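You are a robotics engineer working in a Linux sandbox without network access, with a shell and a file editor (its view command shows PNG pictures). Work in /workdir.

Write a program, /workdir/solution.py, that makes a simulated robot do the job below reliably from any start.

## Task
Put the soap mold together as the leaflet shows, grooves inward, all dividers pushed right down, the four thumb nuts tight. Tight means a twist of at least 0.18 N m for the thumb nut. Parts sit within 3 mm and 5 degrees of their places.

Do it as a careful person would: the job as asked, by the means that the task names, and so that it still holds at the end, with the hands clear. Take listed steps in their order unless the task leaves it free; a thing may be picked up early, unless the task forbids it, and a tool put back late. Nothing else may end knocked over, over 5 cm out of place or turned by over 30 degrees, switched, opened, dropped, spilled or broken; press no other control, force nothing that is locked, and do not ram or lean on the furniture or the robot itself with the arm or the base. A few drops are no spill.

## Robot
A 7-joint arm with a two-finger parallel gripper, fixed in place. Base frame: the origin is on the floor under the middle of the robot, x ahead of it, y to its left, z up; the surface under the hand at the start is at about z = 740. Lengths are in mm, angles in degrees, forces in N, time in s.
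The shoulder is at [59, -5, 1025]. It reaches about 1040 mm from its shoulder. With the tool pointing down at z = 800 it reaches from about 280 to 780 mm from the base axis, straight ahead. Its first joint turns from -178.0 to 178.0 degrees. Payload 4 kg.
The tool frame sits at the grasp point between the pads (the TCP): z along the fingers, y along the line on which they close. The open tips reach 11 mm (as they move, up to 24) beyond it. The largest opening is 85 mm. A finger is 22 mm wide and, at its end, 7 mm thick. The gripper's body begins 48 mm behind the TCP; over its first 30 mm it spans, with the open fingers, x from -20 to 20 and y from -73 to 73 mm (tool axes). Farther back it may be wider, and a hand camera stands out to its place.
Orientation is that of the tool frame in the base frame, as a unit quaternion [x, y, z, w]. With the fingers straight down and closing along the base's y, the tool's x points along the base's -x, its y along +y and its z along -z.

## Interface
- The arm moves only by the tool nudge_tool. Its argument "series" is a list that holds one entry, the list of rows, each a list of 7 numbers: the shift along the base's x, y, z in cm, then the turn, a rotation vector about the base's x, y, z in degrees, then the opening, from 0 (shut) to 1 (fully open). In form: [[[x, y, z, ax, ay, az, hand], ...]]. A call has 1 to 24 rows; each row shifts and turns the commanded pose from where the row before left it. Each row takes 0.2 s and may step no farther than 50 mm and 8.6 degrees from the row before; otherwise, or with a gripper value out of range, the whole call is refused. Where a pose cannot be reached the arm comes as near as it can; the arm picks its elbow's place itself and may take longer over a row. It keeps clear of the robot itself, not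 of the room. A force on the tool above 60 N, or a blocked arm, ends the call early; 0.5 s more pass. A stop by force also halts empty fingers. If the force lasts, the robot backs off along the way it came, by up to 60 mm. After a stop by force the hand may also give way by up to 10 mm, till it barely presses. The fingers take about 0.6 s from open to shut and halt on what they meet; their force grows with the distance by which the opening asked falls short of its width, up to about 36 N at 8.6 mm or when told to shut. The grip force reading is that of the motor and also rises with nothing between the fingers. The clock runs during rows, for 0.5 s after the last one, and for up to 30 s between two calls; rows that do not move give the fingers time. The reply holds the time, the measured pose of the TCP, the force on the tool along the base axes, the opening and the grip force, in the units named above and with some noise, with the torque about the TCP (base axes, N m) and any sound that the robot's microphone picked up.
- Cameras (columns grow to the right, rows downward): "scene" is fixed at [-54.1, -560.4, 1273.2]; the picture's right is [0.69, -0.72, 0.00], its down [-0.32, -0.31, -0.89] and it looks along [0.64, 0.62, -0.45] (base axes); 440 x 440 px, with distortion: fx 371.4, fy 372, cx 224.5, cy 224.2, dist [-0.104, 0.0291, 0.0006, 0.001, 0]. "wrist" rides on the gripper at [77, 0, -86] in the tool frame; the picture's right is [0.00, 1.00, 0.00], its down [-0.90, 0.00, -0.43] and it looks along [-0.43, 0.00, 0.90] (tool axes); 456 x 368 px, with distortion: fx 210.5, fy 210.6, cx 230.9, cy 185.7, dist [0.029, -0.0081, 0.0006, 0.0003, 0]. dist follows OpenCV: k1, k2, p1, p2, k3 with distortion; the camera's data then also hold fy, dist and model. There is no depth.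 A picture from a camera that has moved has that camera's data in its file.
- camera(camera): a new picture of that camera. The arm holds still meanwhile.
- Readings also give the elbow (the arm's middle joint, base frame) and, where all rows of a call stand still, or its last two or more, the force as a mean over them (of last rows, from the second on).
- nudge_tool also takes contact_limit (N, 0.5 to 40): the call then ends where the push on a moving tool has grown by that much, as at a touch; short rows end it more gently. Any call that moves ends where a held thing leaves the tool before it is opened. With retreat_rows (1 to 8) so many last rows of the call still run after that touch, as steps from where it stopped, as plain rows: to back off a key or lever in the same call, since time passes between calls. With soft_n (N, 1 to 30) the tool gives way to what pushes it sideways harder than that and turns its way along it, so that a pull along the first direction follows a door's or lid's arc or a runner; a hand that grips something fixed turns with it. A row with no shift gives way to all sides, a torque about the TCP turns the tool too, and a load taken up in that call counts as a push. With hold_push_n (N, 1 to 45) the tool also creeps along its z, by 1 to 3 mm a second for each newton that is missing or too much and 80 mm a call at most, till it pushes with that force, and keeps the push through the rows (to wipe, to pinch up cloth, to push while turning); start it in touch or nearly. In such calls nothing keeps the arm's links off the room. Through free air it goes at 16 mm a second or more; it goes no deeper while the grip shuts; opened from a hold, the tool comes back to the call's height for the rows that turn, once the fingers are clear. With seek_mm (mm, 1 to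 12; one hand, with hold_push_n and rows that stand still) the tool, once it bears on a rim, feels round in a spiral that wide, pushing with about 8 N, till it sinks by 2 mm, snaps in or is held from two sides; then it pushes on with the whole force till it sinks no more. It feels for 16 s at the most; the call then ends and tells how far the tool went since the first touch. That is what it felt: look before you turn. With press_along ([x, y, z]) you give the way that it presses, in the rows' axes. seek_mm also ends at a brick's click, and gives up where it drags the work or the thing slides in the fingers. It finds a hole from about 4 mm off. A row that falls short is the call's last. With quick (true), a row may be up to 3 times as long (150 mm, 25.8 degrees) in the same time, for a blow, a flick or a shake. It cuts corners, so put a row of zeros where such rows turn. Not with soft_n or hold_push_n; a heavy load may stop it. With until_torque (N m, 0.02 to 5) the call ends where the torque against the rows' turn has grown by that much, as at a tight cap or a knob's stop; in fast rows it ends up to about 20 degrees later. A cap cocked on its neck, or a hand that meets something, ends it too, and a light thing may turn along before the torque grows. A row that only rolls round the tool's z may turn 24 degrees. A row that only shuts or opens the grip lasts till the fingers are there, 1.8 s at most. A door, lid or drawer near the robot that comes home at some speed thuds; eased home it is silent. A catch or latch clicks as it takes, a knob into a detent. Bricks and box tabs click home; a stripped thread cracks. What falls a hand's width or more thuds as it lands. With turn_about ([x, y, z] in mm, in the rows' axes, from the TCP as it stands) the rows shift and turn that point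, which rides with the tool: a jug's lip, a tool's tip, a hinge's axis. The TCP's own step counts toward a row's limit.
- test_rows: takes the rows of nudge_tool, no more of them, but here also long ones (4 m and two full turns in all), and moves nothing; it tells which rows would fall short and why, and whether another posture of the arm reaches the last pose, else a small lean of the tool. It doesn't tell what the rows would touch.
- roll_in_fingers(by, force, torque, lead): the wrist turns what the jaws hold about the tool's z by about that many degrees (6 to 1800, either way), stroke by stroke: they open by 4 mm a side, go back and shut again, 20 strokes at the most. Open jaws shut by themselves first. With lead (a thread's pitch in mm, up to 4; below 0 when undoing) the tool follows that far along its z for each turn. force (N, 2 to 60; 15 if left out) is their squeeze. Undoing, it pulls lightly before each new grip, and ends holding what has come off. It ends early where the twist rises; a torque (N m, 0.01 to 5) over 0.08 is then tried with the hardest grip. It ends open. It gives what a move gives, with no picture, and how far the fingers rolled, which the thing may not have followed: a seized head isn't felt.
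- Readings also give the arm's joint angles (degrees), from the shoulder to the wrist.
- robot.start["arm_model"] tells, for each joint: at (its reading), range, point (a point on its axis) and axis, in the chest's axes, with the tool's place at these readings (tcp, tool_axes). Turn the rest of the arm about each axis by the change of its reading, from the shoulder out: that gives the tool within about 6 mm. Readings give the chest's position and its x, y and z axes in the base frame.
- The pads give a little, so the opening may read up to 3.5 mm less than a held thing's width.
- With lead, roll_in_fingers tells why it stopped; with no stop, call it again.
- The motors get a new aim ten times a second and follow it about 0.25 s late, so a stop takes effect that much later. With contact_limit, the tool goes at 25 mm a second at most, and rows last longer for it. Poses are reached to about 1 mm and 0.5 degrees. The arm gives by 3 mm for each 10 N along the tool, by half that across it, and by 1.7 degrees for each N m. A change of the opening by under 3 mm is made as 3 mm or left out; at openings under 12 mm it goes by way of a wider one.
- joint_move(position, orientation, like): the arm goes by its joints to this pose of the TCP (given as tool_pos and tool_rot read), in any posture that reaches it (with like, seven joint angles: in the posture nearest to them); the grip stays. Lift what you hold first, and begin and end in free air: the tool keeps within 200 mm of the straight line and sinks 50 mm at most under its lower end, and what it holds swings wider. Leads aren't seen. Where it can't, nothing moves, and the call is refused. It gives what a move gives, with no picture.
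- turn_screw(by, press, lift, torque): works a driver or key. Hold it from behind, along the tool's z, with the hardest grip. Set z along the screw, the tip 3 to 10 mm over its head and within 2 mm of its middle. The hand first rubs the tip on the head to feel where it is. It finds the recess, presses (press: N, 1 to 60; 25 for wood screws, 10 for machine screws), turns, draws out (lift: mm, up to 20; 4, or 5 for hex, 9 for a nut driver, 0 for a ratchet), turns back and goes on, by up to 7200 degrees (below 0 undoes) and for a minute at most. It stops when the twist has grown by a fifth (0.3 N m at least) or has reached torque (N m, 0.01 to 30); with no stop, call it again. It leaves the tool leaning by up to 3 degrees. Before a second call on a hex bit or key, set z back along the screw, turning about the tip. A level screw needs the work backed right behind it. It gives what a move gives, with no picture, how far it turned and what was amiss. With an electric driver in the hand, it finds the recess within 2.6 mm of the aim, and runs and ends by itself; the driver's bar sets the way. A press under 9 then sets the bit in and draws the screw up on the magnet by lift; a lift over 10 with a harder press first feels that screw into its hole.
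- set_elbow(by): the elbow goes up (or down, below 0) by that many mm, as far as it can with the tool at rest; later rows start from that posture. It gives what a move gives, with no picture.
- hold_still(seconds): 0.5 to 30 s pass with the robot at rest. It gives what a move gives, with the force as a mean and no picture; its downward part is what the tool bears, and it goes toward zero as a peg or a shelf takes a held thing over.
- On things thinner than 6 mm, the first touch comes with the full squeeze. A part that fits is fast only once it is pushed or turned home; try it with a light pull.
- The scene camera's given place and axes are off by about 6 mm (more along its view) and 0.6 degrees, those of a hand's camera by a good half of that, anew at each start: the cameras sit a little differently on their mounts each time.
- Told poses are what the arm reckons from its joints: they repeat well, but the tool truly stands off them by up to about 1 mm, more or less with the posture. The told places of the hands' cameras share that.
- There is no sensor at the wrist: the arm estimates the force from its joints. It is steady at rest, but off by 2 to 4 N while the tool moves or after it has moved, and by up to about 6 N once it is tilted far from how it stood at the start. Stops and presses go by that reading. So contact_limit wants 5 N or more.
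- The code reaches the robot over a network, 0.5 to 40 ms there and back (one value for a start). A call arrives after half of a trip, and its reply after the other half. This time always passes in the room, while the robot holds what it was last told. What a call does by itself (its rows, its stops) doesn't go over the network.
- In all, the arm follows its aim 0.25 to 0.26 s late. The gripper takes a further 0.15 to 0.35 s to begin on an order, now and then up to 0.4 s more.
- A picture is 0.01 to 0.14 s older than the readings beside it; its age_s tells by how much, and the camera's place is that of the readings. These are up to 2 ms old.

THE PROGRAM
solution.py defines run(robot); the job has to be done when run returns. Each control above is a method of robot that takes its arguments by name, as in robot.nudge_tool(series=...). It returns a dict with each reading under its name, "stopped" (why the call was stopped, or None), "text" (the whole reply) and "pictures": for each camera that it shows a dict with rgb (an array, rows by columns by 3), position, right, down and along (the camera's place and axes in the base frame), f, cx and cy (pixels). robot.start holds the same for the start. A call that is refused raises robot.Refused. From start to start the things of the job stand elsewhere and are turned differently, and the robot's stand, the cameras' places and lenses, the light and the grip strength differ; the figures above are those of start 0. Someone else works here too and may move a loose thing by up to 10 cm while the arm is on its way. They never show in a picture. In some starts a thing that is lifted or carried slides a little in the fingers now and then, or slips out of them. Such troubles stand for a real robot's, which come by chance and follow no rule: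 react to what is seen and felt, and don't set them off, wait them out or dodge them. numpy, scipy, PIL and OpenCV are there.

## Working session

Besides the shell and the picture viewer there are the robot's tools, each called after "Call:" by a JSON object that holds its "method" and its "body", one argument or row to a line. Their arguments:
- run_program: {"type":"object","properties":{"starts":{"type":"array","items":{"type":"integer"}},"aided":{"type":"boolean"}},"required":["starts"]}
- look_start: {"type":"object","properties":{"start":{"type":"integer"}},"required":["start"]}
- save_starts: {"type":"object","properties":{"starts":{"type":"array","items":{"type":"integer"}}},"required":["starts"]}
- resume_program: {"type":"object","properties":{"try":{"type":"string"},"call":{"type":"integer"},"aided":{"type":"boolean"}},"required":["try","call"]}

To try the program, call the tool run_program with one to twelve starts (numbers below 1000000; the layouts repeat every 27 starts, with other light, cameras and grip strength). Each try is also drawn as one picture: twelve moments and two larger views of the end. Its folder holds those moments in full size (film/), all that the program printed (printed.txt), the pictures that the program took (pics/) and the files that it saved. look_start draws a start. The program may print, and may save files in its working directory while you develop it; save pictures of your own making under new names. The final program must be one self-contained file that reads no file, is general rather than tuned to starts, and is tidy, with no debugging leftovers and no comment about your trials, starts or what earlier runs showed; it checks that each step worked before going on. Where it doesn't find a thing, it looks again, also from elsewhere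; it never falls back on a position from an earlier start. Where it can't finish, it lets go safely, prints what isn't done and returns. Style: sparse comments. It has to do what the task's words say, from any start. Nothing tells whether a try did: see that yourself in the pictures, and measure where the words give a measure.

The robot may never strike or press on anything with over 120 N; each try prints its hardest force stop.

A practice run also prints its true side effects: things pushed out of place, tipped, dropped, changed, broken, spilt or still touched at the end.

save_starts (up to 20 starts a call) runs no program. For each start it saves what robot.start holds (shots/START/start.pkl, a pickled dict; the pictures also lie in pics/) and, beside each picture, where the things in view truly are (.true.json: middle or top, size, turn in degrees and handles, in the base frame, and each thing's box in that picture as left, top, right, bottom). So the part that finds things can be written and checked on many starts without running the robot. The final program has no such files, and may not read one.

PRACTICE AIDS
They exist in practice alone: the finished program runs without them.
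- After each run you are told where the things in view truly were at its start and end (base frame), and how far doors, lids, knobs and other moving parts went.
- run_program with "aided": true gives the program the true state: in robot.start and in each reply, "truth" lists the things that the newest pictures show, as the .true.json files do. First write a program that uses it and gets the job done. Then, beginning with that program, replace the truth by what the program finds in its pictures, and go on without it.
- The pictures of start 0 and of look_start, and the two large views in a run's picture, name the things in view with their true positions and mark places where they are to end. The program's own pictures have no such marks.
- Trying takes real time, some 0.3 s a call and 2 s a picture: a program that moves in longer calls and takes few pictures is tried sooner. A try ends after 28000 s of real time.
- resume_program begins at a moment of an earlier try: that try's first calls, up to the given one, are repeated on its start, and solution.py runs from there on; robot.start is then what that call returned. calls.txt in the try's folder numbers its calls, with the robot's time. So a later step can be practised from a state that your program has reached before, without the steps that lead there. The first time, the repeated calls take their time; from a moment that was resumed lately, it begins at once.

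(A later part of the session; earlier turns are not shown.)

```bash
cd /workdir; cat src/20_vision.py src/30_search.py
```

```text
# ---------------------------------------------------------------- edge fitting

VIEW_ERROR = np.array([0.3, 0.3, 0.3, 0.05, 0.05, 0.05])
FIXED = np.zeros(6)


def tip_length(opening):
    """How far the fingertips reach beyond the TCP at this opening."""
    return float(np.interp(opening, [0, 20, 40, 60, 85], [24.3, 23.6, 21.8, 18.4, 11.0]))


def gripper_shape(opening):
    s, y, tip = Shape('gripper', 0, 0, 0), opening / 2, tip_length(opening)
    for side in (-1, 1):
        s.box(-13.5, 13.5, *sorted((side * (y - 1.5), side * (y + 11))), -50, tip + 2)
        s.box(-13.5, 13.5, *sorted((side * (y - 1.5), side * (y + 19))), -50, tip - 12)
        s.box(-22, 22, *sorted((side * (y - 6), side * 85)), -100, tip - 36)
    s.box(-22, 22, -55, 55, -120, -46)
    return s


class Part:
    def __init__(self, shape, T):
        self.shape, self.T = shape, T
        self.support, self.seen, self.spread = 0.0, 0, np.full(6, np.inf)
        self.merit, self.square = 0.0, False


class View:
    """A wrist picture, taken with the hand at `hand` and the camera at `mount` on the hand."""

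    def __init__(self, picture, hand, opening, mount):
        self.hand, self.mount, self.carried = hand, mount, []
        self.focal = np.array([picture['f'], picture.get('fy', picture['f'])])
        self.centre = np.array([picture['cx'], picture['cy']])
        self.dist = np.array(picture.get('dist', np.zeros(5)), float)
        self.rgb = np.asarray(picture['rgb'], np.float32)
        self.gripper = gripper_shape(opening)
        self.soft = cv2.GaussianBlur(self.rgb, (3, 3), 0.6)

    @property
    def eye(self):
        return self.hand @ self.mount

    def project(self, points):
        """Pixels of these points, and which of them lie in the picture."""
        c = apply(inv(self.eye), points)
        depth = np.maximum(c[..., 2], 1.0)
        x, y = np.clip(c[..., 0] / depth, -1.5, 1.5), np.clip(c[..., 1] / depth, -1.5, 1.5)
        k1, k2, p1, p2, k3 = self.dist
        r = x * x + y * y
        g = 1 + r * (k1 + r * (k2 + r * k3))
        uv = np.stack([x * g + 2 * p1 * x * y + p2 * (r + 2 * x * x),
                       y * g + p1 * (r + 2 * y * y) + 2 * p2 * x * y], -1) * self.focal + self.centre
        size = np.array(self.rgb.shape[1::-1])
        return uv, (c[..., 2] > 25) & (uv > 4).all(-1) & (uv < size - 5).all(-1)

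    def hidden(self, points, parts):
        eye, out = self.eye[:3, 3], np.zeros(len(points), bool)
        for shape, T in [(p.shape, p.T) for p in parts + self.carried] + [(self.gripper, self.hand)] if len(points) else ():
            start, ends = (eye - T[:3, 3]) @ T[:3, :3], (points - T[:3, 3]) @ T[:3, :3]
            low, high = shape.boxes[:, 0] + 0.1, shape.boxes[:, 1] - 0.1
            if ((np.maximum(start, ends.max(0)) < low.min(0)) | (np.minimum(start, ends.min(0)) > high.max(0))).any():
                continue
            ray = (ends - start + 1e-9).T[:, None]
            a, b = (low - start).T[..., None] / ray, (high - start).T[..., None] / ray
            enter, leave = np.minimum(a, b).max(0), np.maximum(a, b).min(0)
            out |= ((enter < leave) & (enter < 1) & (leave > 0)).any(0)
        return out

    def outline(self, part, scene):
        """The part's visible edge points: own coordinates, directions, pixels and pixel normals."""
        s, eye = part.shape, apply(inv(part.T), self.eye[:3, 3])
        points, tangents = [s.points], [s.tangents]
        for x, y, radius, z0, z1 in s.barrels:
            across = np.cross(unit(np.array([x - eye[0], y - eye[1], 0])), Z) * radius
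            axis = np.linspace((x, y, z0), (x, y, z1), 6)
            points += [axis - across, axis + across]
            tangents += [np.tile(Z, (12, 1))]
        points, tangents = np.vstack(points), np.vstack(tangents)
        world = apply(part.T, points)
        uv, keep = self.project(world)
        keep[keep] = ~self.hidden(world[keep], [part] + [p for p in scene if p is not part])
        points, tangents, uv = points[keep], tangents[keep], uv[keep]
        along = self.project(apply(part.T, points + 0.2 * tangents))[0] - uv
        keep = np.linalg.norm(along, axis=1) > 0.03
        return points[keep], tangents[keep], uv[keep], unit(along[keep])[:, ::-1] * [1, -1]

    def edges(self, uv, normal, reach):
        """Offset and relative strength of the colour edge nearest to each pixel along its normal."""
        steps = np.arange(-reach - 2, reach + 2.01, 0.5)
        along = normal[:, ::-1] * [-1, 1]
        profile = 0
        for side in (-1, 0, 1):
            at = (uv + side * along)[:, None] + normal[:, None] * steps[:, None]
            profile = profile + cv2.remap(self.rgb, at.astype(np.float32), None, cv2.INTER_CUBIC,
                                          borderMode=cv2.BORDER_REPLICATE) / 3
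        slope = 2 * np.linalg.norm(gaussian_filter1d(profile, 1.3, axis=1, order=1, mode='nearest'), axis=2)
        peak = (slope >= np.roll(slope, 1, 1)) & (slope > np.roll(slope, -1, 1)) & (np.abs(steps) <= reach)
        merit = np.minimum(slope, 30) * peak * np.exp(-(steps / reach) ** 2)
        i, k = np.clip(merit.argmax(1), 1, len(steps) - 2), np.arange(len(uv))
        a, b, c = slope[k, i - 1], slope[k, i], slope[k, i + 1]
        offset = steps[i] + 0.25 * np.clip((a - c) / np.minimum(a - 2 * b + c, -1e-6), -1, 1)
        return offset, b * peak[k, i] / (3 + 0.02 * profile[k, i].mean(1))


def crowded(uv, normal):
    """Edge points that lie too near to a parallel edge to be told from it."""
    d = uv[:, None] - uv[None]
    across = np.abs((d * normal[:, None]).sum(2))
    return ((across > 0.5) & (across < 2.8) & ((d ** 2).sum(2) < 36) & (np.abs(normal @ normal.T) > 0.98)).any(1)


def twist(x):
    return pose(x[:3], turn(x[3:]))


def untwist(T):
    return np.r_[T[:3, 3], rotvec(T)]


def lever(gradient, points):
    return np.c_[gradient, np.radians(np.cross(points, gradient))]


def fit(views, parts, slack, scene=(), reaches=(6, 4, 2.5, 2, 1.5, 1.5), view_error=VIEW_ERROR, mount_error=FIXED):
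    """Moves the parts (and the views, a little) until the model edges lie on the pictures' edges.

    slack holds the deviations to expect of a part along and about its own axes. With mount_error
    the camera's mount, which all views share, is corrected as well.
    """
    scene = list(parts) + [p for p in scene if p not in parts]
    n, m = len(parts), len(views)
    sigma = np.r_[np.broadcast_to(slack, (n, 6)).ravel(), np.tile(view_error, m), mount_error] + 1e-4
    first, told, mount = [p.T for p in parts], [v.hand for v in views], views[0].mount
    told_mount = mount.copy()
    for reach in reaches:
        found = []
        for j, view in enumerate(views):
            for i, part in enumerate(parts):
                points, tangents, uv, normal = view.outline(part, scene)
                if len(points):
                    offset, strength = view.edges(uv, normal, reach)
                    found.append((i, j, points, np.abs(tangents).argmax(1), normal, uv + normal * offset[:, None],
                                  np.where(crowded(uv, normal), 0.1, 1), strength))
        for _ in range(3):
            state = np.concatenate([untwist(inv(a) @ p.T) for a, p in zip(first, parts)]
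                                   + [untwist(inv(a) @ v.hand) for a, v in zip(told, views)]
                                   + [untwist(inv(told_mount) @ mount)])
            H, g = np.diag(sigma ** -2), state / sigma ** 2
            seen, good = np.zeros((n, 3)), np.zeros((n, 3))
            for i, j, points, axis, normal, edge, weight, strength in found:
                view, T = views[j], parts[i].T
                world = apply(T, points)
                miss = ((view.project(world)[0] - edge) * normal).sum(1)
                c = apply(inv(view.eye), world)
                slope = np.c_[normal, -(normal * c[:, :2]).sum(1) / c[:, 2]] * view.focal[0] / c[:, 2:]
                out = slope @ view.eye[:3, :3].T
                J = np.c_[lever(out @ T[:3, :3], points),
                          -lever(out @ view.hand[:3, :3], apply(inv(view.hand), world)), -lever(slope, c)]
                w = weight * np.clip(strength - 0.6, 0, 1.5) / (1 + (miss / max(0.3, reach / 4)) ** 2) ** 2 / 0.24
                at = np.r_[6 * i:6 * i + 6, 6 * (n + j):6 * (n + j) + 6, 6 * (n + m):6 * (n + m) + 6]
                H[np.ix_(at, at)] += J.T @ (J * w[:, None])
                g[at] += J.T @ (w * miss)
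                seen[i] += np.bincount(axis, weight, 3)
                good[i] += np.bincount(axis, weight * (np.abs(miss) < 0.75) * (strength > 0.8), 3)
            step = -np.linalg.solve(H, g).reshape(-1, 6)
            mount[:] = mount @ twist(step[-1])
            for part, x in zip(parts, step):
                part.T = part.T @ twist(x)
            for view, x in zip(views, step[n:]):
                view.hand = view.hand @ twist(x)
    spread = np.sqrt(np.diag(np.linalg.inv(H))).reshape(-1, 6)
    for i, part in enumerate(parts):
        share = np.sqrt(seen[i]) + 1e-6
        part.seen, part.spread = int(seen[i].sum()), spread[i]
        part.support = float((good[i] / share).sum() / share.sum())



# ---------------------------------------------------------------- searching

CELL = 2.0
WORK_AREA = (280.0, -600.0, 960.0, 800.0)
# log(green / red), log(blue / green), least and greatest brightness
COLOURS = {BASE: (-0.02, -0.04, 150, 999), SIDE: (-0.41, -0.53, 45, 170), END: (-0.41, -0.53, 45, 170),
           LONG: (-0.03, -0.07, 110, 999), CROSS: (0.16, 0.06, 70, 999), BATTEN: (-0.29, -0.27, 25, 190),
           NUT: (-0.02, -0.04, 0, 115)}


def likeness(rgb, shape):
    warm, yellow, darkest, lightest = COLOURS[shape]
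    r, g, b = cv2.split(cv2.log(rgb + 4))
    light = rgb.mean(2)
    return (np.exp(-((g - r - warm) / 0.16) ** 2 - ((b - g - yellow) / 0.18) ** 2)
            * np.clip(np.minimum(light - darkest, lightest - light) / 20 + 1, 0, 1))


class Plan:
    """The views laid into one level plane: where they agree on edges and on a part's colour."""

    def __init__(self, views, shape, z, area):
        self.corner = np.array(area[:2])
        x, y = np.meshgrid(*[np.arange(a, b, 4 * CELL) + 2 * CELL for a, b in zip(area, area[2:])], indexing='ij')
        grid, size = np.stack([x, y, 0 * x + z], -1), (4 * x.shape[1], 4 * x.shape[0])
        total, count = np.zeros((3, *size[::-1]), np.float32), 1e-3
        for view in views:
            uv, seen = view.project(grid)
            seen[seen] = ~view.hidden(grid[seen], [])
            if not seen.any():
                continue
            seen = cv2.resize(seen.astype(np.float32), size) > 0.9
            rgb = cv2.remap(view.soft, cv2.resize(uv.astype(np.float32), size), None, cv2.INTER_LINEAR)
            gx, gy = (cv2.Sobel(cv2.log(rgb + 12), -1, *d, scale=1 / 8) for d in ((0, 1), (1, 0)))
            xx, yy, xy = (cv2.GaussianBlur(cv2.transform(m, np.ones((1, 3))), (3, 3), 0)
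                          for m in (gx * gx, gy * gy, gx * gy))
            total += np.array([(yy - xx) / (xx + yy + 0.004), -2 * xy / (xx + yy + 0.004), likeness(rgb, shape)]) * seen
            count = count + seen.astype(np.float32)
        self.margin = int((shape.length / 2 + 30) / CELL)
        self.cos, self.sin, self.colour = np.pad(total / count, [(0, 0)] + [(self.margin,) * 2] * 2)
        self.size = total.shape[1:]

    def mean(self, layer, offsets):
        """For each cell, the mean of the layer at these offsets from it."""
        out = np.zeros(self.size, np.float32)
        for i, j in np.round(np.asarray(offsets) / CELL).astype(int) + self.margin:
            out += layer[i:i + self.size[0], j:j + self.size[1]]
        return out / len(offsets)

    def peaks(self, score, count, least, apart):
        for _ in range(count):
            cell = np.unravel_index(score.argmax(), score.shape)
            if score[cell] < least:
                return
            yield cell, self.corner + (np.array(cell) + 0.5) * CELL
            cv2.circle(score, (int(cell[1]), int(cell[0])), int(apart / CELL), 0, -1)

    def rectangles(self, length, width, count):
        """Middles and headings of the best matches to a rectangle."""
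        along, across = np.linspace(-0.5, 0.5, 10) * (length - 8), np.array([-0.3, 0.3]) * width
        flanks = [(u, s * width / 2) for u in along for s in (-1, 1)]
        tips = [(s * length / 2, v) for v in across for s in (-1, 1)]
        beyond = [(s * (length / 2 + 10), v) for v in across for s in (-1, 1)]
        face = [(u, across[i % 2] * (width > 8)) for i, u in enumerate(along)]
        best, yaws = np.zeros(self.size, np.float32), np.zeros(self.size, np.float32)
        for yaw in np.linspace(0, 180, int(length / 3), endpoint=False):
            R, a = turn(Z * yaw)[:2, :2].T, np.radians(2 * yaw)
            edge = self.cos * np.float32(np.cos(a)) + self.sin * np.float32(np.sin(a))
            score = (np.maximum(self.mean(edge, flanks @ R) - 0.15 * self.mean(edge, tips @ R), 0)
                     * (self.mean(self.colour, face @ R) - 0.15 * self.mean(self.colour, beyond @ R)))
            yaws[score > best] = yaw
            best = np.maximum(best, score)
        return [(*xy, yaws[cell]) for cell, xy in self.peaks(best, count, 0.12, 24)]

    def discs(self, radius, count):
        ring = np.c_[np.cos(np.arange(12) * np.pi / 6), np.sin(np.arange(12) * np.pi / 6)]
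        inside = self.mean(self.colour, np.r_[ring[::2] * 0.4 * radius, ring * 0.7 * radius])
        score = inside - 1.2 * self.mean(self.colour, ring * (radius + 12))
        return [(*xy, 0.0) for _, xy in self.peaks(score, count, 0.2, 1.7 * radius)]


HALF_TURN = flat(0, 0, 0, 180)
# rough height of the top of a loose part, and how loosely it may lie (mm and degrees)
RESTING = {SIDE: (792.0, (6, 6, 5, 2, 2, 3)), END: (793.0, (6, 6, 4, 1.5, 1.5, 3)),
           LONG: (794.0, (6, 3, 2, 1, 1, 3)), CROSS: (794.0, (6, 3, 2, 1, 1, 3)),
           BATTEN: (755.0, (8, 8, 6, 12, 4, 4)), NUT: (760.0, (5, 5, 6, 20, 20, 0))}


def around(point, reach):
    return (point[0] - reach, point[1] - reach, point[0] + reach, point[1] + reach)


def middle(part):
    return apply(part.T, (0, 0, part.shape.height / 2))


def gap(points, part):
    """Distances of these points from the part's bulk."""
    local, boxes = apply(inv(part.T), points)[..., None, :], part.shape.boxes
    return np.linalg.norm(np.maximum(np.maximum(boxes[:, 0] - local, local - boxes[:, 1]), 0), axis=-1).min(-1)


def overlap(a, b):
    spine = np.linspace((-0.45, 0, 0.5), (0.45, 0, 0.5), 15) * (a.shape.length, 0, a.shape.height)
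    return (gap(apply(a.T, spine), b) < 0.25 * a.shape.width + 1).sum() > 1


def refine(part, views, scene, slack=None):
    """Fits a loose part, trying the ways round that a rough search can't tell apart."""
    shape, starts = part.shape, [part.T]
    if shape in (SIDE, END):
        starts.append(part.T @ HALF_TURN)
    if shape is NUT:
        centre = np.r_[middle(part)[:2], BOARD_Z + 3]
        starts += [pose(centre, turn(Z * way) @ turn(Y * tilt)) @ flat(0, 0, -NUT_H / 2)
                   for tilt, count in ((30, 4), (-65, 2), (90, 2)) for way in np.arange(count) * 90]
    tries = []
    for T in starts:
        tries.append(Part(shape, T))
        fit(views, tries[-1:], RESTING[shape][1] if slack is None else slack, scene, (4, 2.5, 1.5, 1.5), FIXED)
        if shape is NUT and tries[0].support > 0.7:
            break
    best = max(tries, key=lambda p: p.support)
    if best.T[2, 2] < 0 and shape is NUT:
        best.T = best.T @ pose((0, 0, NUT_H), turn(X * 180))
    return best


def find(shape, views, area, scene, count):
    """The likeliest loose parts of this shape in the area, the best first. Nothing in scene is found."""
    z = RESTING[shape][0]
    plan = Plan(views, shape, z, area)
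    guesses = plan.discs(NUT_R, count + 4) if shape is NUT else plan.rectangles(shape.length, shape.width, count + 3)
    found = []
    for rank, (x, y, yaw) in enumerate(guesses):
        part = Part(shape, flat(x, y, z - shape.height, yaw))
        if not any(overlap(part, p) for p in scene):
            part = refine(part, views, scene + [p for p in found if not overlap(part, p)])
            part.merit = part.support - 0.02 * rank
            log('    cand', describe(part))  #DBG
            if part.support > 0.4 and part.seen > 25 and not any(overlap(part, p) for p in scene):
                rivals = [p for p in found if overlap(part, p)]
                if all(part.merit > p.merit for p in rivals):
                    found = [p for p in found if p not in rivals] + [part]
    return sorted(found, key=lambda p: -p.merit)[:count]


def merged(parts):
    """One rigid part, in the frame of the first, for parts that stand square to it."""
    whole = Shape('mold', 300.0, 204.0, STUD_TOP)
    for part in parts:
        T, s = inv(parts[0].T) @ part.T, part.shape
        whole.add(apply(T, s.points), s.tangents @ T[:3, :3].T, '')
        whole.barrels += [(*apply(T, (x, y, 0))[:2], r, z0 + T[2, 3], z1 + T[2, 3]) for x, y, r, z0, z1 in s.barrels]
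        boxes = np.sort(apply(T, s.boxes), axis=1)
        whole.boxes = np.r_[whole.boxes, boxes + [[0.3], [-0.3]]]
    return Part(whole, parts[0].T)
```

```bash
cd /workdir; cat src/40_arm.py src/45_grasp.py
```

```text
# ---------------------------------------------------------------- arm

DOWN = np.diag([1.0, -1.0, -1.0])
SHOULDER = np.array([60.0, 0.0, 1025.0])
UPPER_ARM, FOREARM, WRIST_TO_TCP = 420.8, 314.3, 309.5
FULL_OPENING = 85.0
ROW_UNITS = np.array([10, 10, 10, 1, 1, 1])


class Trouble(Exception):
    """A step did not work."""


def aim(p, side=0.0, lean=0.0):
    """A hand pose pointing down with its camera toward heading `side`, leaning toward the camera."""
    return pose(p, turn(Z * side) @ turn(-Y * lean) @ DOWN)


def wrist_of(T):
    return T[:3, 3] - WRIST_TO_TCP * T[:3, 2] - SHOULDER


def lean_and_roll(T):
    """The hand's lean as a rotation vector, and its roll measured from the arm's own heading."""
    axis = np.cross(-Z, T[:3, 2])
    lean = unit(axis) * np.degrees(np.arctan2(norm(axis), -T[2, 2]))
    return lean, wrap(heading(turn(-lean) @ T[:3, 0]) - heading(wrist_of(T)))


def reachable(T, stretch=726.0):
    w = wrist_of(T)
    return 255 < norm(w) < stretch and norm(w[:2]) > 150 and abs(lean_and_roll(T)[1]) < 160


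def elbow_up(T):
    """Joint angles near those that reach T with the elbow on top."""
    w = wrist_of(T)
    d = min(norm(w), UPPER_ARM + FOREARM - 1)
    bend = 180 - np.degrees(np.arccos((UPPER_ARM ** 2 + FOREARM ** 2 - d * d) / (2 * UPPER_ARM * FOREARM)))
    raise_ = np.degrees(np.arccos((UPPER_ARM ** 2 + d * d - FOREARM ** 2) / (2 * UPPER_ARM * d)))
    upper = 90 - np.degrees(np.arcsin(w[2] / norm(w))) - raise_
    lean, roll = lean_and_roll(T)
    return [float(a) for a in (heading(w), upper, 0, bend, 0, 180 - upper - bend - norm(lean), roll)]


def difference(A, B):
    return np.r_[B[:3, 3] - A[:3, 3], rotvec(B[:3, :3] @ A[:3, :3].T)]


def between(A, B, step, angle=8.0):
    """Poses from A to B, easing in and out; the wrist never rolls through its stop."""
    (lean_a, roll_a), (lean_b, roll_b) = lean_and_roll(A), lean_and_roll(B)
    side_a, side_b = roll_a + heading(wrist_of(A)), roll_b + heading(wrist_of(B))
    size = max(norm(B[:3, 3] - A[:3, 3]) / step, (norm(lean_b - lean_a) + abs(side_b - side_a)) / angle)
    count = max(1, int(np.ceil(size)))
    paces = np.r_[0.5, np.ones(count - 1), 0.5] if count > 1 else np.ones(1)
    return [pose(A[:3, 3] + s * (B[:3, 3] - A[:3, 3]),
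                 turn(lean_a + s * (lean_b - lean_a)) @ turn(Z * (side_a + s * (side_b - side_a))) @ DOWN)
            for s in np.cumsum(paces) / paces.sum()]


class Arm:
    def __init__(self, robot):
        self.robot, self.reading = robot, robot.start
        self.asked = FULL_OPENING
        self.aimed = self.T
        picture = robot.start['pictures']['wrist']
        u, _, vt = np.linalg.svd(np.array([picture[k] for k in ('right', 'down', 'along')], float).T)
        self.mount = inv(self.T) @ pose(picture['position'], u @ vt)

    @property
    def T(self):
        return pose(self.reading['tool_pos'], Rotation.from_quat(self.reading['tool_rot']).as_matrix())

    @property
    def opening(self):
        return self.reading['grip_width']

    @property
    def force(self):
        return np.array(self.reading['contact_force'])

    def look(self):
        return View(self.robot.camera(camera='wrist')['pictures']['wrist'], self.T, self.opening, self.mount)

    def follow(self, path, **options):
        """Runs through these poses, one a row; tells why the arm was stopped, if it was."""
        for i in range(0, len(path), 24):
            rows = []
            for T in path[i:i + 24]:
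                row = np.round(difference(self.aimed, T) / ROW_UNITS, 2)
                self.aimed = pose(self.aimed[:3, 3] + 10 * row[:3], turn(row[3:]) @ self.aimed[:3, :3])
                rows.append([float(v) for v in (*row, self.asked / FULL_OPENING)])
            self.reading = self.robot.nudge_tool(series=[rows], **options)
            if self.reading['stopped']:
                self.aimed = self.T
                return self.reading['stopped']
        return None

    def move(self, *goals, step=45.0, **options):
        path = [self.aimed]
        for goal in goals:
            path += between(path[-1], goal, step)
        return self.follow(path[1:], **options)

    def slide(self, by, step=45.0, **options):
        return self.move(shifted(self.aimed, by), step=step, **options)

    def grip(self, opening):
        self.asked = float(np.clip(opening, 0, FULL_OPENING))
        self.follow([self.aimed])

    def unfold(self, T):
        """Goes to T by the joints, into the posture with the elbow on top."""
        self.reading = self.robot.joint_move(
            position=[float(v) for v in T[:3, 3]], like=elbow_up(T),
            orientation=[float(v) for v in Rotation.from_matrix(T[:3, :3]).as_quat()])
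        self.aimed = self.T if self.reading['stopped'] else T



# ---------------------------------------------------------------- grasps and viewpoints

FINGER_HALF_WIDTH = 11.0
TRAVEL_Z = 900.0


def hand_bulk(opening):
    s, y, tip = Shape('hand', 0, 0, 0), opening / 2, tip_length(opening) - 1
    for side in (-1, 1):
        s.box(-11, 11, *sorted((side * y, side * (y + 7.5))), -50, tip)
        s.box(-11, 11, *sorted((side * y, side * (y + 16))), -50, tip - 16)
        s.box(-20, 20, *sorted((side * y, side * max(52, y + 31))), -80, tip - 38)
    s.box(-20, 20, -52, 52, -80, -48)
    s.box(-46, 46, -46, 46, -200, -78)
    s.box(46, 98, -30, 30, -125, -70)
    return s


def clearance(hand, opening, parts):
    """How near the hand comes to the table, the board and these parts (the board comes first)."""
    bulk = Part(hand_bulk(opening), hand)
    corners = apply(hand, [(b[i, 0], b[j, 1], b[1, 2]) for b in bulk.shape.boxes for i in (0, 1) for j in (0, 1)])
    near = [p for p in parts if gap(hand[:3, 3], p) < 130]
    return min([corners[:, 2].min() - TABLE_Z] + [gap(corners, p).min() for p in near]
               + [gap(apply(p.T, p.shape.points), bulk).min() for p in near])


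def grasp(shape, offset, side, lean, depth, width=None):
    """The hand's pose in the part's frame, with the lowest fingertip corner `depth` under its top."""
    a, tip = np.radians(lean), tip_length(shape.width if width is None else width) - 1
    z = shape.height - depth + tip * np.cos(a) + FINGER_HALF_WIDTH * abs(np.sin(a))
    back = np.tan(a) * (z - shape.height + depth / 2)
    return flat(0, 0, 0, side) @ aim((offset - back, 0, z), 0, lean)


def raised(T, z):
    """T lifted to z, and drawn toward the robot as far as the arm's reach demands."""
    T = shifted(T, Z * max(0.0, z - T[2, 3]))
    while norm(wrist_of(T)) > 724:
        T = shifted(T, -5 * unit(wrist_of(T) * [1, 1, 0]))
    return T


def vantage(point, eye_z, mount, leans=(25, 35, 15, 45, 5, 55, -5)):
    """A hand pose from which the camera, at height eye_z, sees the point clear of the fingers."""
    side = 0.6 * heading(point)
    for lean in leans:
        eye = np.r_[point[:2], eye_z] - (eye_z - point[2]) * np.tan(np.radians(lean - 14)) * (turn(Z * side) @ X)
        T = aim((0, 0, 0), side, lean)
        T = shifted(T, eye - T[:3, :3] @ mount[:3, 3])
        if reachable(T):
            return T
    if norm(point[:2]) > 500:
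        return raised(aim(np.r_[point[:2], eye_z - 110], side, max(leans)), 0)
    return aim(np.r_[360 * unit(point[:2]), eye_z - 90], side)
```

```bash
cd /workdir; sed -n 1,420p src/50_job.py
```

```text
# ---------------------------------------------------------------- the job

class Seat:
    """Where a part belongs on the base, and the heights over that at which its two tips must enter."""

    def __init__(self, shape, x, y, z, yaw, rims, tip, lead=0.0):
        self.shape, self.T, self.rims, self.tip, self.lead = shape, flat(x, y, z, yaw), rims, tip, lead
        self.part = None


def seats():
    top = BASE_H + WALL_H
    return ([Seat(SIDE, 0, s * STUD_Y, BASE_H, 90 + 90 * s, STUD_STEPS - BASE_H, STUD_X) for s in (-1, 1)]
            + [Seat(END, s * END_X, 0, BASE_H, 90 * s, [WALL_H], END.length / 2, 1.2) for s in (-1, 1)]
            + [Seat(LONG, 0, s * LONG_Y, BASE_H, 90 - 90 * s, [WALL_H], LONG.length / 2, 1.0) for s in (1, -1)]
            + [Seat(CROSS, s * CROSS_X, 0, BASE_H, 90, [WALL_H], CROSS.length / 2, 0.5) for s in (0, -1, 1)]
            + [Seat(BATTEN, s * STUD_X, 0, top, 90, STUD_STEPS - top, STUD_Y) for s in (-1, 1)]
            + [Seat(NUT, x, y, top + BATTEN_H, 0, [NUT_H], 0) for x, y in (STUDS[i] for i in (0, 3, 1, 2))])


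RACK_SLOTS = {END: (-355, -310), LONG: (200, 238), CROSS: (276, 314, 352)}
# offsets (along the part, away from the blocked tip; across it) that are tried in turn
GROOVE_FEELERS = [(0.3, 0.7), (0.3, -0.7), (0.9, 0), (0.9, 1.4), (0.9, -1.4), (1.7, 0.4), (1.7, -0.4), (1.2, 2.1),
                  (1.2, -2.1), (2.5, 1), (2.5, -1), (2.7, 0), (1.5, 2.8), (1.5, -2.8), (-1, 0), (3.5, 0.5), (3.5, -0.5)]
HOLE_FEELERS = [(r * np.cos(a), r * np.sin(a)) for r, count in ((1.1, 6), (2.2, 12), (3.3, 12))
                for a in np.arange(count) * 2 * np.pi / count]
WIGGLES = [(0, 0)] + [(s * b, s * a) for b, a in ((0, 0.6), (0.7, 0), (0, 1.2), (0.7, 0.9), (0.7, -0.9), (0, 1.8), (1.4, 0.3))
                      for s in (1, -1)]
REST_OFFSETS = {SIDE: (9, 0), END: (0, 13), LONG: (0, STUD_Y - LONG_Y), CROSS: (6, 12), BATTEN: (0, 11)}


def seat_axes(base, seat):
    return (base @ seat.T)[:3, :3]


class Job:
    def __init__(self, robot):
        self.arm, self.seats = Arm(robot), seats()
        self.board = self.base = self.held = self.grip = None
        self.loose, self.views, self.surveys = [], [], 0

    @property
    def placed(self):
        return [s.part for s in self.seats if s.part]

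    @property
    def scene(self):
        return [self.base] + self.placed + self.loose

    # ------------------------------------------------------------ moving and looking

    def go(self, T, z=TRAVEL_Z):
        """To T, over everything on the table."""
        here = self.arm.aimed
        near = norm((T - here)[:2, 3]) < 15 and norm(difference(here, T)[3:]) < 8
        path = [] if near else [raised(A, z) for A in (here, T) if A[2, 3] < z - 1]
        if self.arm.move(*path, T):
            raise Trouble('the arm was stopped on its way')

    def look_at(self, point, eye_z=1000.0):
        if self.held:
            self.go(vantage(point, eye_z + 70, self.arm.mount, (10, 0)))
        else:
            self.arm.asked = FULL_OPENING
            self.go(vantage(point, eye_z, self.arm.mount))
        return self.look()

    def look(self):
        view = self.arm.look()
        if self.held:
            self.held.T = view.hand @ self.grip
            view.carried = [Part(self.held.shape, self.held.T)]
        keep_view(view)  #DBG
        return view

    def find_base(self):
        """Finds the base and corrects the camera's mount on it."""
        arm = self.arm
        arm.unfold(aim((500, 80, 1020), 0, 25))
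        views = [self.look()]
        for y in (None, -150, 330):
            if y is not None:
                views.append(self.look_at(np.array([650, y, BOARD_Z]), 1120))
            bases = []
            for x, y, yaw in Plan(views, BASE, BOARD_Z + BASE_H, WORK_AREA).rectangles(*LINER, 3):
                bases.append(Part(BASE, flat(x, y, BOARD_Z, yaw - 180)))
                fit(views, bases[-1:], (10, 10, 6, 0.5, 0.5, 5), view_error=FIXED)
                log('    cand', describe(bases[-1]))  #DBG
            self.base = max(bases, key=lambda p: p.support, default=None)
            if self.base and self.base.support > 0.5:
                break
        else:
            raise Trouble('the base is not in sight')
        centre = self.base.T[:3, 3] * [1, 1, 0]
        self.base.T = flat(*centre[:2], BOARD_Z, yaw_of(self.base.T))
        for offset, side, lean in (((-30, -50, 895), 100, 0), ((-100, 0, 900), 0, 30), ((-30, 50, 895), -100, 0),
                                   ((-40, 0, 885), 0, 0)):
            self.go(raised(aim(centre + offset, side, lean), 0), 880)
            views.append(self.look())
        before = arm.mount.copy()  #DBG
        fit(views, [self.base], (20, 20, 0.2, 0.05, 0.05, 10), reaches=(10, 7, 4, 3, 2, 1.5, 1.5),
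            mount_error=(4, 4, 4, 0.5, 0.5, 0.5))
        log('base', describe(self.base), 'mount', untwist(inv(before) @ arm.mount))  #DBG
        if self.base.support < 0.55:
            raise Trouble('the base could not be measured')
        self.base.T = flat(*self.base.T[:3, 3], yaw_of(self.base.T))
        self.views = views

    def survey(self):
        """Looks over the whole table, each time from other places, for the parts that are still loose."""
        anchor = self.board.T if self.board else flat(*apply(self.base.T, (0, -35, 0))[:2], TABLE_Z, -90)
        dx, dy = ((0, 0), (45, 60), (-45, -50), (0, 120))[self.surveys % 4]
        views = self.views if not self.surveys else []
        self.surveys += 1
        for x, y in ((215, 0), (390, 30), (110, -135), (-110, -135), (-235, -40), (-400, 30), (-260, 70)):
            views.append(self.look_at(apply(anchor, (x + dx, y + dy, 30)), 1040))
        self.loose = []
        for shape in (SIDE, END, LONG, CROSS, BATTEN, NUT):
            count = sum(s.shape is shape and not s.part for s in self.seats)
            if count:
                self.loose += find(shape, views, WORK_AREA, self.scene, count)
        for p in self.loose:  #DBG
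            log('  loose', describe(p))  #DBG
        self.board = self.board or self.board_under_racks()

    def board_under_racks(self):
        racked = [p for p in self.loose if p.shape in RACK_SLOTS]
        if not racked:
            return None
        boards = [flat(*p.T[:2, 3], TABLE_Z, wrap(2 * yaw_of(p.T)) / 2 - 90) @ flat(-slot, 0, 0)
                  for p in racked for slot in RACK_SLOTS[p.shape]]

        def misfit(T):
            return sum(min(20, *(norm(apply(T, (x, 0, 0))[:2] - p.T[:2, 3]) for x in RACK_SLOTS[p.shape]))
                       for p in racked)
        return Part(BOARD, min(boards, key=misfit))

    def shift_mold(self, T):
        change = flat(*T[:2, 3], BOARD_Z, yaw_of(T)) @ inv(self.base.T)
        for part in [self.base] + self.placed:
            part.T = change @ part.T

    def track_mold(self, views, reaches=(4, 2.5, 1.5, 1.5), start=None):
        """Corrects the mold's pose as a whole; tells whether the views bear it out."""
        mold = merged([self.base] + self.placed)
        if start is not None:
            mold.T = start
        fit(views, [mold], (5, 5, 0.1, 0.05, 0.05, 2), self.loose, reaches)
        log('  track', describe(mold), 'moved', untwist(inv(self.base.T) @ mold.T))  #DBG
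        if mold.support > 0.5:
            self.shift_mold(mold.T)
        return mold.support > 0.5

    def search_mold(self, views):
        """Finds the mold anew, by its liner or by the top of a side."""
        area, starts = around(self.base.T[:2, 3], 240), []
        if self.seats[0].part:
            for x, y, yaw in Plan(views, SIDE, BOARD_Z + BASE_H + WALL_H, area).rectangles(SIDE.length, SIDE.width, 4):
                starts += [flat(x, y, BOARD_Z, yaw - 180) @ flat(0, s * STUD_Y, 0) for s in (-1, 1)]
        for x, y, yaw in Plan(views, BASE, BOARD_Z + BASE_H, area).rectangles(*LINER, 2):
            starts.append(flat(x, y, BOARD_Z, yaw - 180))
        molds = []
        for T in starts:
            molds.append(Part(merged([self.base] + self.placed).shape, T))
            fit(views, molds[-1:], (10, 10, 0.5, 0.05, 0.05, 4), reaches=(6, 4, 2.5, 1.5), view_error=FIXED)
            log('    cand', describe(molds[-1]))  #DBG
        return bool(molds) and self.track_mold(views, start=max(molds, key=lambda p: p.support).T)

    def check_mold(self):
        """Measures the mold and each part in it."""
        for spread, eye_z in ((60, 1000), (130, 1060), (30, 1120)):
            views = [self.look_at(apply(self.base.T, (x, -10, 60)), eye_z)
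                     for x in sorted((-spread, spread), key=lambda x: norm(
                         apply(self.base.T, (x, 0, 0)) - self.arm.aimed[:3, 3]))]
            if self.track_mold(views):
                break
            if self.search_mold(views):
                views = [self.look_at(apply(self.base.T, (x, -10, 60))) for x in (-60, 60)]
                if self.track_mold(views):
                    break
        else:
            raise Trouble('the mold is not in sight')
        fit(views, [self.base] + self.placed, [(1, 1, 0.1, 0, 0, 0.3)] + [(1.5, 1, 1, 0.7, 0.4, 0.5)] * len(self.placed),
            self.loose, (2.5, 2, 1.5, 1.5))
        for seat in self.seats:  #DBG
            if seat.part:  #DBG
                log('   rel %-14s' % seat.shape.name, self.offset(seat), 'sup %.2f/%d' % (seat.part.support, seat.part.seen))  #DBG

    def offset(self, seat):
        x = untwist(inv(self.base.T @ seat.T) @ seat.part.T)
        return x if abs(x[5]) < 90 else untwist(inv(self.base.T @ seat.T) @ seat.part.T @ HALF_TURN)

    def inspect(self, part):
        """Measures a loose part from close by; it may have been moved."""
        self.loose.remove(part)
        along, across = part.T[:3, 0] * [1, 1, 0] * 0.15 * part.shape.length, part.T[:3, 1] * [1, 1, 0] * 35
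        if part.shape is NUT:
            along, across = X * 15, Y * 50
        points = sorted((middle(part) + s * (along + across) for s in (-1, 1)),
                        key=lambda p: norm(p - self.arm.aimed[:3, 3]))
        views = [self.look_at(p, 985) for p in points]
        near = refine(part, views, self.scene)
        log('  near', describe(near))  #DBG
        if near.support < 0.75:
            others = [p for p in find(part.shape, views, around(middle(part), 130), self.scene, 1)
                      if p.support > near.support + 0.05]
            near = others[0] if others else near
        if near.support < 0.5 or any(overlap(near, p) for p in self.scene):
            raise Trouble(f'the {part.shape.name} is not where it was')
        self.loose.append(near)
        if norm(middle(near) - middle(part)) > 40:
            return self.inspect(near)
        self.level(near, views)
        return near, views

    def level(self, part, views):
        """Measures a part that stands squarely on the board or the table with that known."""
        floor = BOARD_Z if part.T[2, 3] > (BOARD_Z + TABLE_Z) / 2 else TABLE_Z
        steep = {NUT: 7, BATTEN: 1.5}.get(part.shape, 2)
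        part.square = tilt_of(part.T) < steep and abs(part.T[2, 3] - floor) < 3
        if part.square:
            part.T = flat(*middle(part)[:2], floor, yaw_of(part.T))
        fit(views, [part], self.slack(part), self.scene, (2.5, 1.5, 1.5))
        log('  level', describe(part), part.square)  #DBG

    @staticmethod
    def slack(part):
        return (4, 4, 0.3, 0.05, 0.05, 2 * (part.shape is not NUT)) if part.square else RESTING[part.shape][1]

    # ------------------------------------------------------------ picking

    def obstacles(self, but=None):
        return [p for p in [self.board] + self.scene if p and p is not but]

    def plan_grasp(self, part, goals):
        """The best grasp of this part that also serves at one of the goals: grasp, opening, goal."""
        shape, options = part.shape, []
        offsets = {SIDE: (35, 0, -35), BATTEN: (0, -30, 30, -60, 60)}.get(shape, (0,))
        depths = (8.5, 7, 5.5, 4) if shape is BATTEN else (32, 26, 20)
        leans = (0, 10, 20, -10) if shape is CROSS else (0, 10, 20, 30, 40, 50, -10, -20)
        for side, lean, offset, depth, goal in product((0, 180), leans, offsets, depths, goals):
            G = grasp(shape, offset, side, lean, depth)
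            ends = [part.T @ G, goal @ G]
            if all(reachable(shifted(T, Z * z)) for T in ends for z in (0, 45)) and reachable(shifted(ends[1], Z * 80)):
                cost = (abs(lean) * (1 if lean > 0 else 2) + 0.3 * abs(offset - offsets[0]) + 40 * (1 - depth / depths[0])
                        + sum(0.1 * abs(lean_and_roll(T)[1]) + max(0, norm(wrist_of(T)) - 705) for T in ends))
                options.append((cost, G, goal))
        for _, G, goal in sorted(options, key=lambda o: o[0]):
            for opening in (shape.width + 16, shape.width + 9):
                if clearance(part.T @ G, opening, self.obstacles(part)) > 0.7:
                    return G, opening, goal
        return None

    def pick(self, part, views, G, opening):
        arm, shape = self.arm, part.shape
        arm.asked = max(opening, 50)
        self.go(shifted(part.T @ G, Z * 45))
        view, again = self.look(), Part(shape, part.T)
        fit([view], [again], (2, 2, 0.5, 0.2, 0.2, 0.5), [p for p in self.scene if p is not part], (4, 2.5, 1.5), FIXED)
        log('  above', describe(again))  #DBG
        if again.support < 0.5:
            raise Trouble(f'the {shape.name} is not where it was')
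        fit(views + [view], [part], self.slack(part), self.scene, (3, 2, 1.5))
        part.T = arm.T @ inv(view.hand) @ part.T
        log('  found', describe(part))  #DBG
        arm.grip(opening)
        goal = part.T @ G
        if arm.move(shifted(goal, Z * 36), goal, step=12, contact_limit=12):
            raise Trouble(f'the fingers met something beside the {shape.name}')
        rep(arm, '  at grasp', goal)  #DBG
        arm.grip(0)
        rep(arm, '  gripped', goal)  #DBG
        if abs(arm.opening - shape.width + 1) > 3.2:
            raise Trouble(f'the fingers missed the {shape.name}')
        x = untwist(G @ inv(arm.T) @ part.T) * (1, 0, 1, 0, 1, 0) if shape is not NUT else None
        self.loose.remove(part)
        self.held, self.grip = part, inv(G) @ twist(x) if shape is not NUT else inv(arm.T) @ part.T
        self.measure_grip(self.look(), (0.4, 1, 0.2, 0.05, 0.1, 0.5 * (shape is not NUT)), adopt=True)
        arm.slide(Z * 45, step=15)

    def measure_grip(self, view, slack, adopt=False):
        """How the held part has shifted in the fingers."""
        part = Part(self.held.shape, view.hand @ self.grip)
        carried, view.carried = view.carried, []
        fit([view], [part], slack, reaches=(2.5, 1.5, 1.5) if adopt else (6, 4, 2.5, 1.5, 1.5), view_error=FIXED)
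        view.carried = carried
        shift = untwist(inv(view.hand @ self.grip) @ part.T)
        log('  grip', 'adopt' if adopt else 'loose', shift, 'sup %.2f/%d' % (part.support, part.seen))  #DBG
        if adopt:
            self.grip = inv(view.hand) @ part.T
        return shift, part.support

    def release(self, rise=50):
        arm, part = self.arm, self.held
        arm.slide(Z * max(0.0, arm.T[2, 3] - arm.aimed[2, 3] - 1))
        part.T = arm.T @ self.grip
        arm.grip(arm.opening + 12)
        self.held = self.grip = None
        arm.move(raised(arm.aimed, arm.aimed[2, 3] + rise), step=20)
        return part

    # ------------------------------------------------------------ seating

    def aim_of(self, seat, like):
        """The seat's pose, taken from the parts that it engages, and turned the way of `like`."""
        T = self.base.T @ seat.T
        holders = {END: (SIDE, [(s * END_X, 5, 0) for s in (-1, 1)]), LONG: (END, [(s * LONG_Y, 1.5, 0) for s in (-1, 1)]),
                   CROSS: (LONG, [(s * CROSS_X, 0, 0) for s in (-1, 0, 1)])}
        if seat.shape in holders:
            shape, marks = holders[seat.shape]
            a, b = (min(apply(p.T, np.add(marks, Z * 0.8 * WALL_H)), key=lambda w: norm(w - T[:3, 3]))
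                    for p in self.placed if p.shape is shape)
            skew = wrap(2 * (heading(b - a) - yaw_of(T))) / 2
            T = flat(*(a + b)[:2] / 2, T[2, 3], yaw_of(T) + skew * (0.3 if seat.shape is CROSS else 1))
        if seat.shape is SIDE:
            T = T @ flat(0, -0.3, 0)
        return T if T[:3, 0] @ like[:3, 0] > 0 else T @ HALF_TURN

    def hover(self, seat, like):
        """Brings the held part over its seat and checks that the mold is there; gives the seat's pose."""
        for _ in range(4):
            goal = self.aim_of(seat, like)
            T = shifted(goal, Z * (seat.rims[0] + 14)) @ inv(self.grip)
            self.go(T, max(TRAVEL_Z, T[2, 3] - seat.rims[0] - seat.T[2, 3] + STUD_TOP))
            rep(self.arm, '  hover', T)  #DBG
            self.check_held()
            view = self.look()
            self.measure_grip(view, (1, 1, 4, 0.1, 0.5, 0.5))  #DBG
            log('   true', truth_of(TRUE_NAME[seat.shape], self.held.T[:3, 3]), 'mine', self.held.T[:3, 3])  #DBG
            if self.mold_stayed(view):
                return goal
            self.check_mold()
        raise Trouble('the mold keeps moving')

    def check_held(self):
        if self.arm.opening < max(1.5, self.held.shape.width - 5):
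            raise Trouble(f'the {self.held.shape.name} slipped out of the fingers')

    def mold_stayed(self, view):
        mold = merged([self.base] + self.placed)
        fit([view], [mold], (5, 5, 0.1, 0.05, 0.05, 2), self.loose, view_error=2 * VIEW_ERROR)
        moved = untwist(inv(self.base.T) @ mold.T)
        log('  stayed', describe(mold), 'moved', moved)  #DBG
        return mold.support > 0.4 and norm(moved[:2]) < 3 and abs(moved[5]) < 1

    def lags(self, tip):
        """How much higher than commanded the held part's two tips are."""
        tips = apply(self.grip, [(tip, 0, 0), (-tip, 0, 0)])
        return (apply(self.arm.T, tips) - apply(self.arm.aimed, tips))[:, 2]

    def settle(self, seat, goal):
        """Presses the held part level on the mold beside its seat, which tells how it sits in the fingers."""
        arm, rim = self.arm, seat.rims[0]
        rest = shifted(goal, seat_axes(self.base.T, seat) @ (*REST_OFFSETS[seat.shape], rim))
        arm.move(shifted(rest, Z * 14) @ inv(self.grip))
        if not arm.move(shifted(rest, -Z * 12) @ inv(self.grip), step=4, contact_limit=10):
            raise Trouble(f'the {seat.shape.name} meets nothing at its seat')
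        arm.slide(-Z * 6, step=3)
        x = untwist(inv(arm.T @ self.grip) @ rest)
        log('   settle', x, 'F', arm.force)  #DBG
        pivot = apply(inv(self.grip), (0, 0, 0))
        self.grip = self.grip @ pose(pivot + Z * x[2]) @ pose(R=turn(Y * x[4])) @ pose(-pivot)
        self.grip = self.grip @ flat(0, 0, rest[2, 3] - (arm.T @ self.grip)[2, 3])
        arm.move(shifted(rest, Z * 4) @ inv(self.grip))

    def feel_in(self, seat, goal):
        """Feels one tip after the other past each rim and pushes the part home; tells whether it went."""
        arm, tip = self.arm, seat.tip
        feelers = GROOVE_FEELERS if seat.lead else HOLE_FEELERS
        along, across, heights = 0.0, np.zeros(2), np.full(2, seat.rims[0] + 4.0)

        def hand():
            slope = np.degrees(np.array([0, heights[1] - heights[0], across[0] - across[1]]) / (2 * tip))
            return goal @ pose((along, across.mean(), heights.mean()), turn(slope)) @ inv(self.grip)

        def level():
            return (arm.T @ self.grip)[2, 3] - goal[2, 3]

        arm.move(hand())
        first = 0 if (goal @ inv(self.grip))[:3, 0] @ goal[:3, 0] > 0 else 1
        for rim in seat.rims:
            heights[:] = rim + 2.5
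            if arm.move(hand(), step=5, contact_limit=10):
                return False
            for i in (first, 1 - first):
                away = 2 * i - 1
                centre = (seat.lead * away if seat.lead else along, across[i])
                for back, aside in [(0, 0)] + feelers:
                    heights[i] = rim + 2
                    path = [hand()]
                    along, across[i] = centre[0] + back * away, centre[1] + aside
                    for heights[i] in rim + np.array([2, 2, -0.7, -3.3]):
                        path.append(hand())
                    arm.follow(path)
                    log('    feel', rim, i, np.array([back, aside]), 'lag', self.lags(tip), 'F', arm.force)  #DBG
                    if self.lags(tip)[i] < 0.9:
                        break
                else:
                    return False
            along = 0.0 if seat.lead else along
            blocked = 0
            for heights[:] in np.arange(rim - 6, max(rim - 13, 1), -3):
                arm.follow([hand()])
                log('    step %.1f' % heights[0], 'lag', self.lags(tip), 'F', arm.force)  #DBG
                blocked += abs(np.diff(self.lags(tip))[0]) > 1.6
            if blocked > 1:
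                return False
        centre = (along, across.copy())
        for back, aside in WIGGLES:
            heights[:] = level() + 2 * bool(back or aside)
            along, across = centre[0] + back, centre[1] + aside
            arm.follow([hand()] * 2)
            heights[:] = -4
            stop = arm.move(hand(), step=3, contact_limit=11)
            log('    sink', (back, aside), 'level %.1f' % level(), 'lag', self.lags(tip), 'F', arm.force, bool(stop))  #DBG
            if level() < 2.5:
                arm.move(shifted(arm.T, -Z * 10), step=3)
                log('    press', 'level %.1f' % level(), 'lag', self.lags(tip), 'F', arm.force)  #DBG
```

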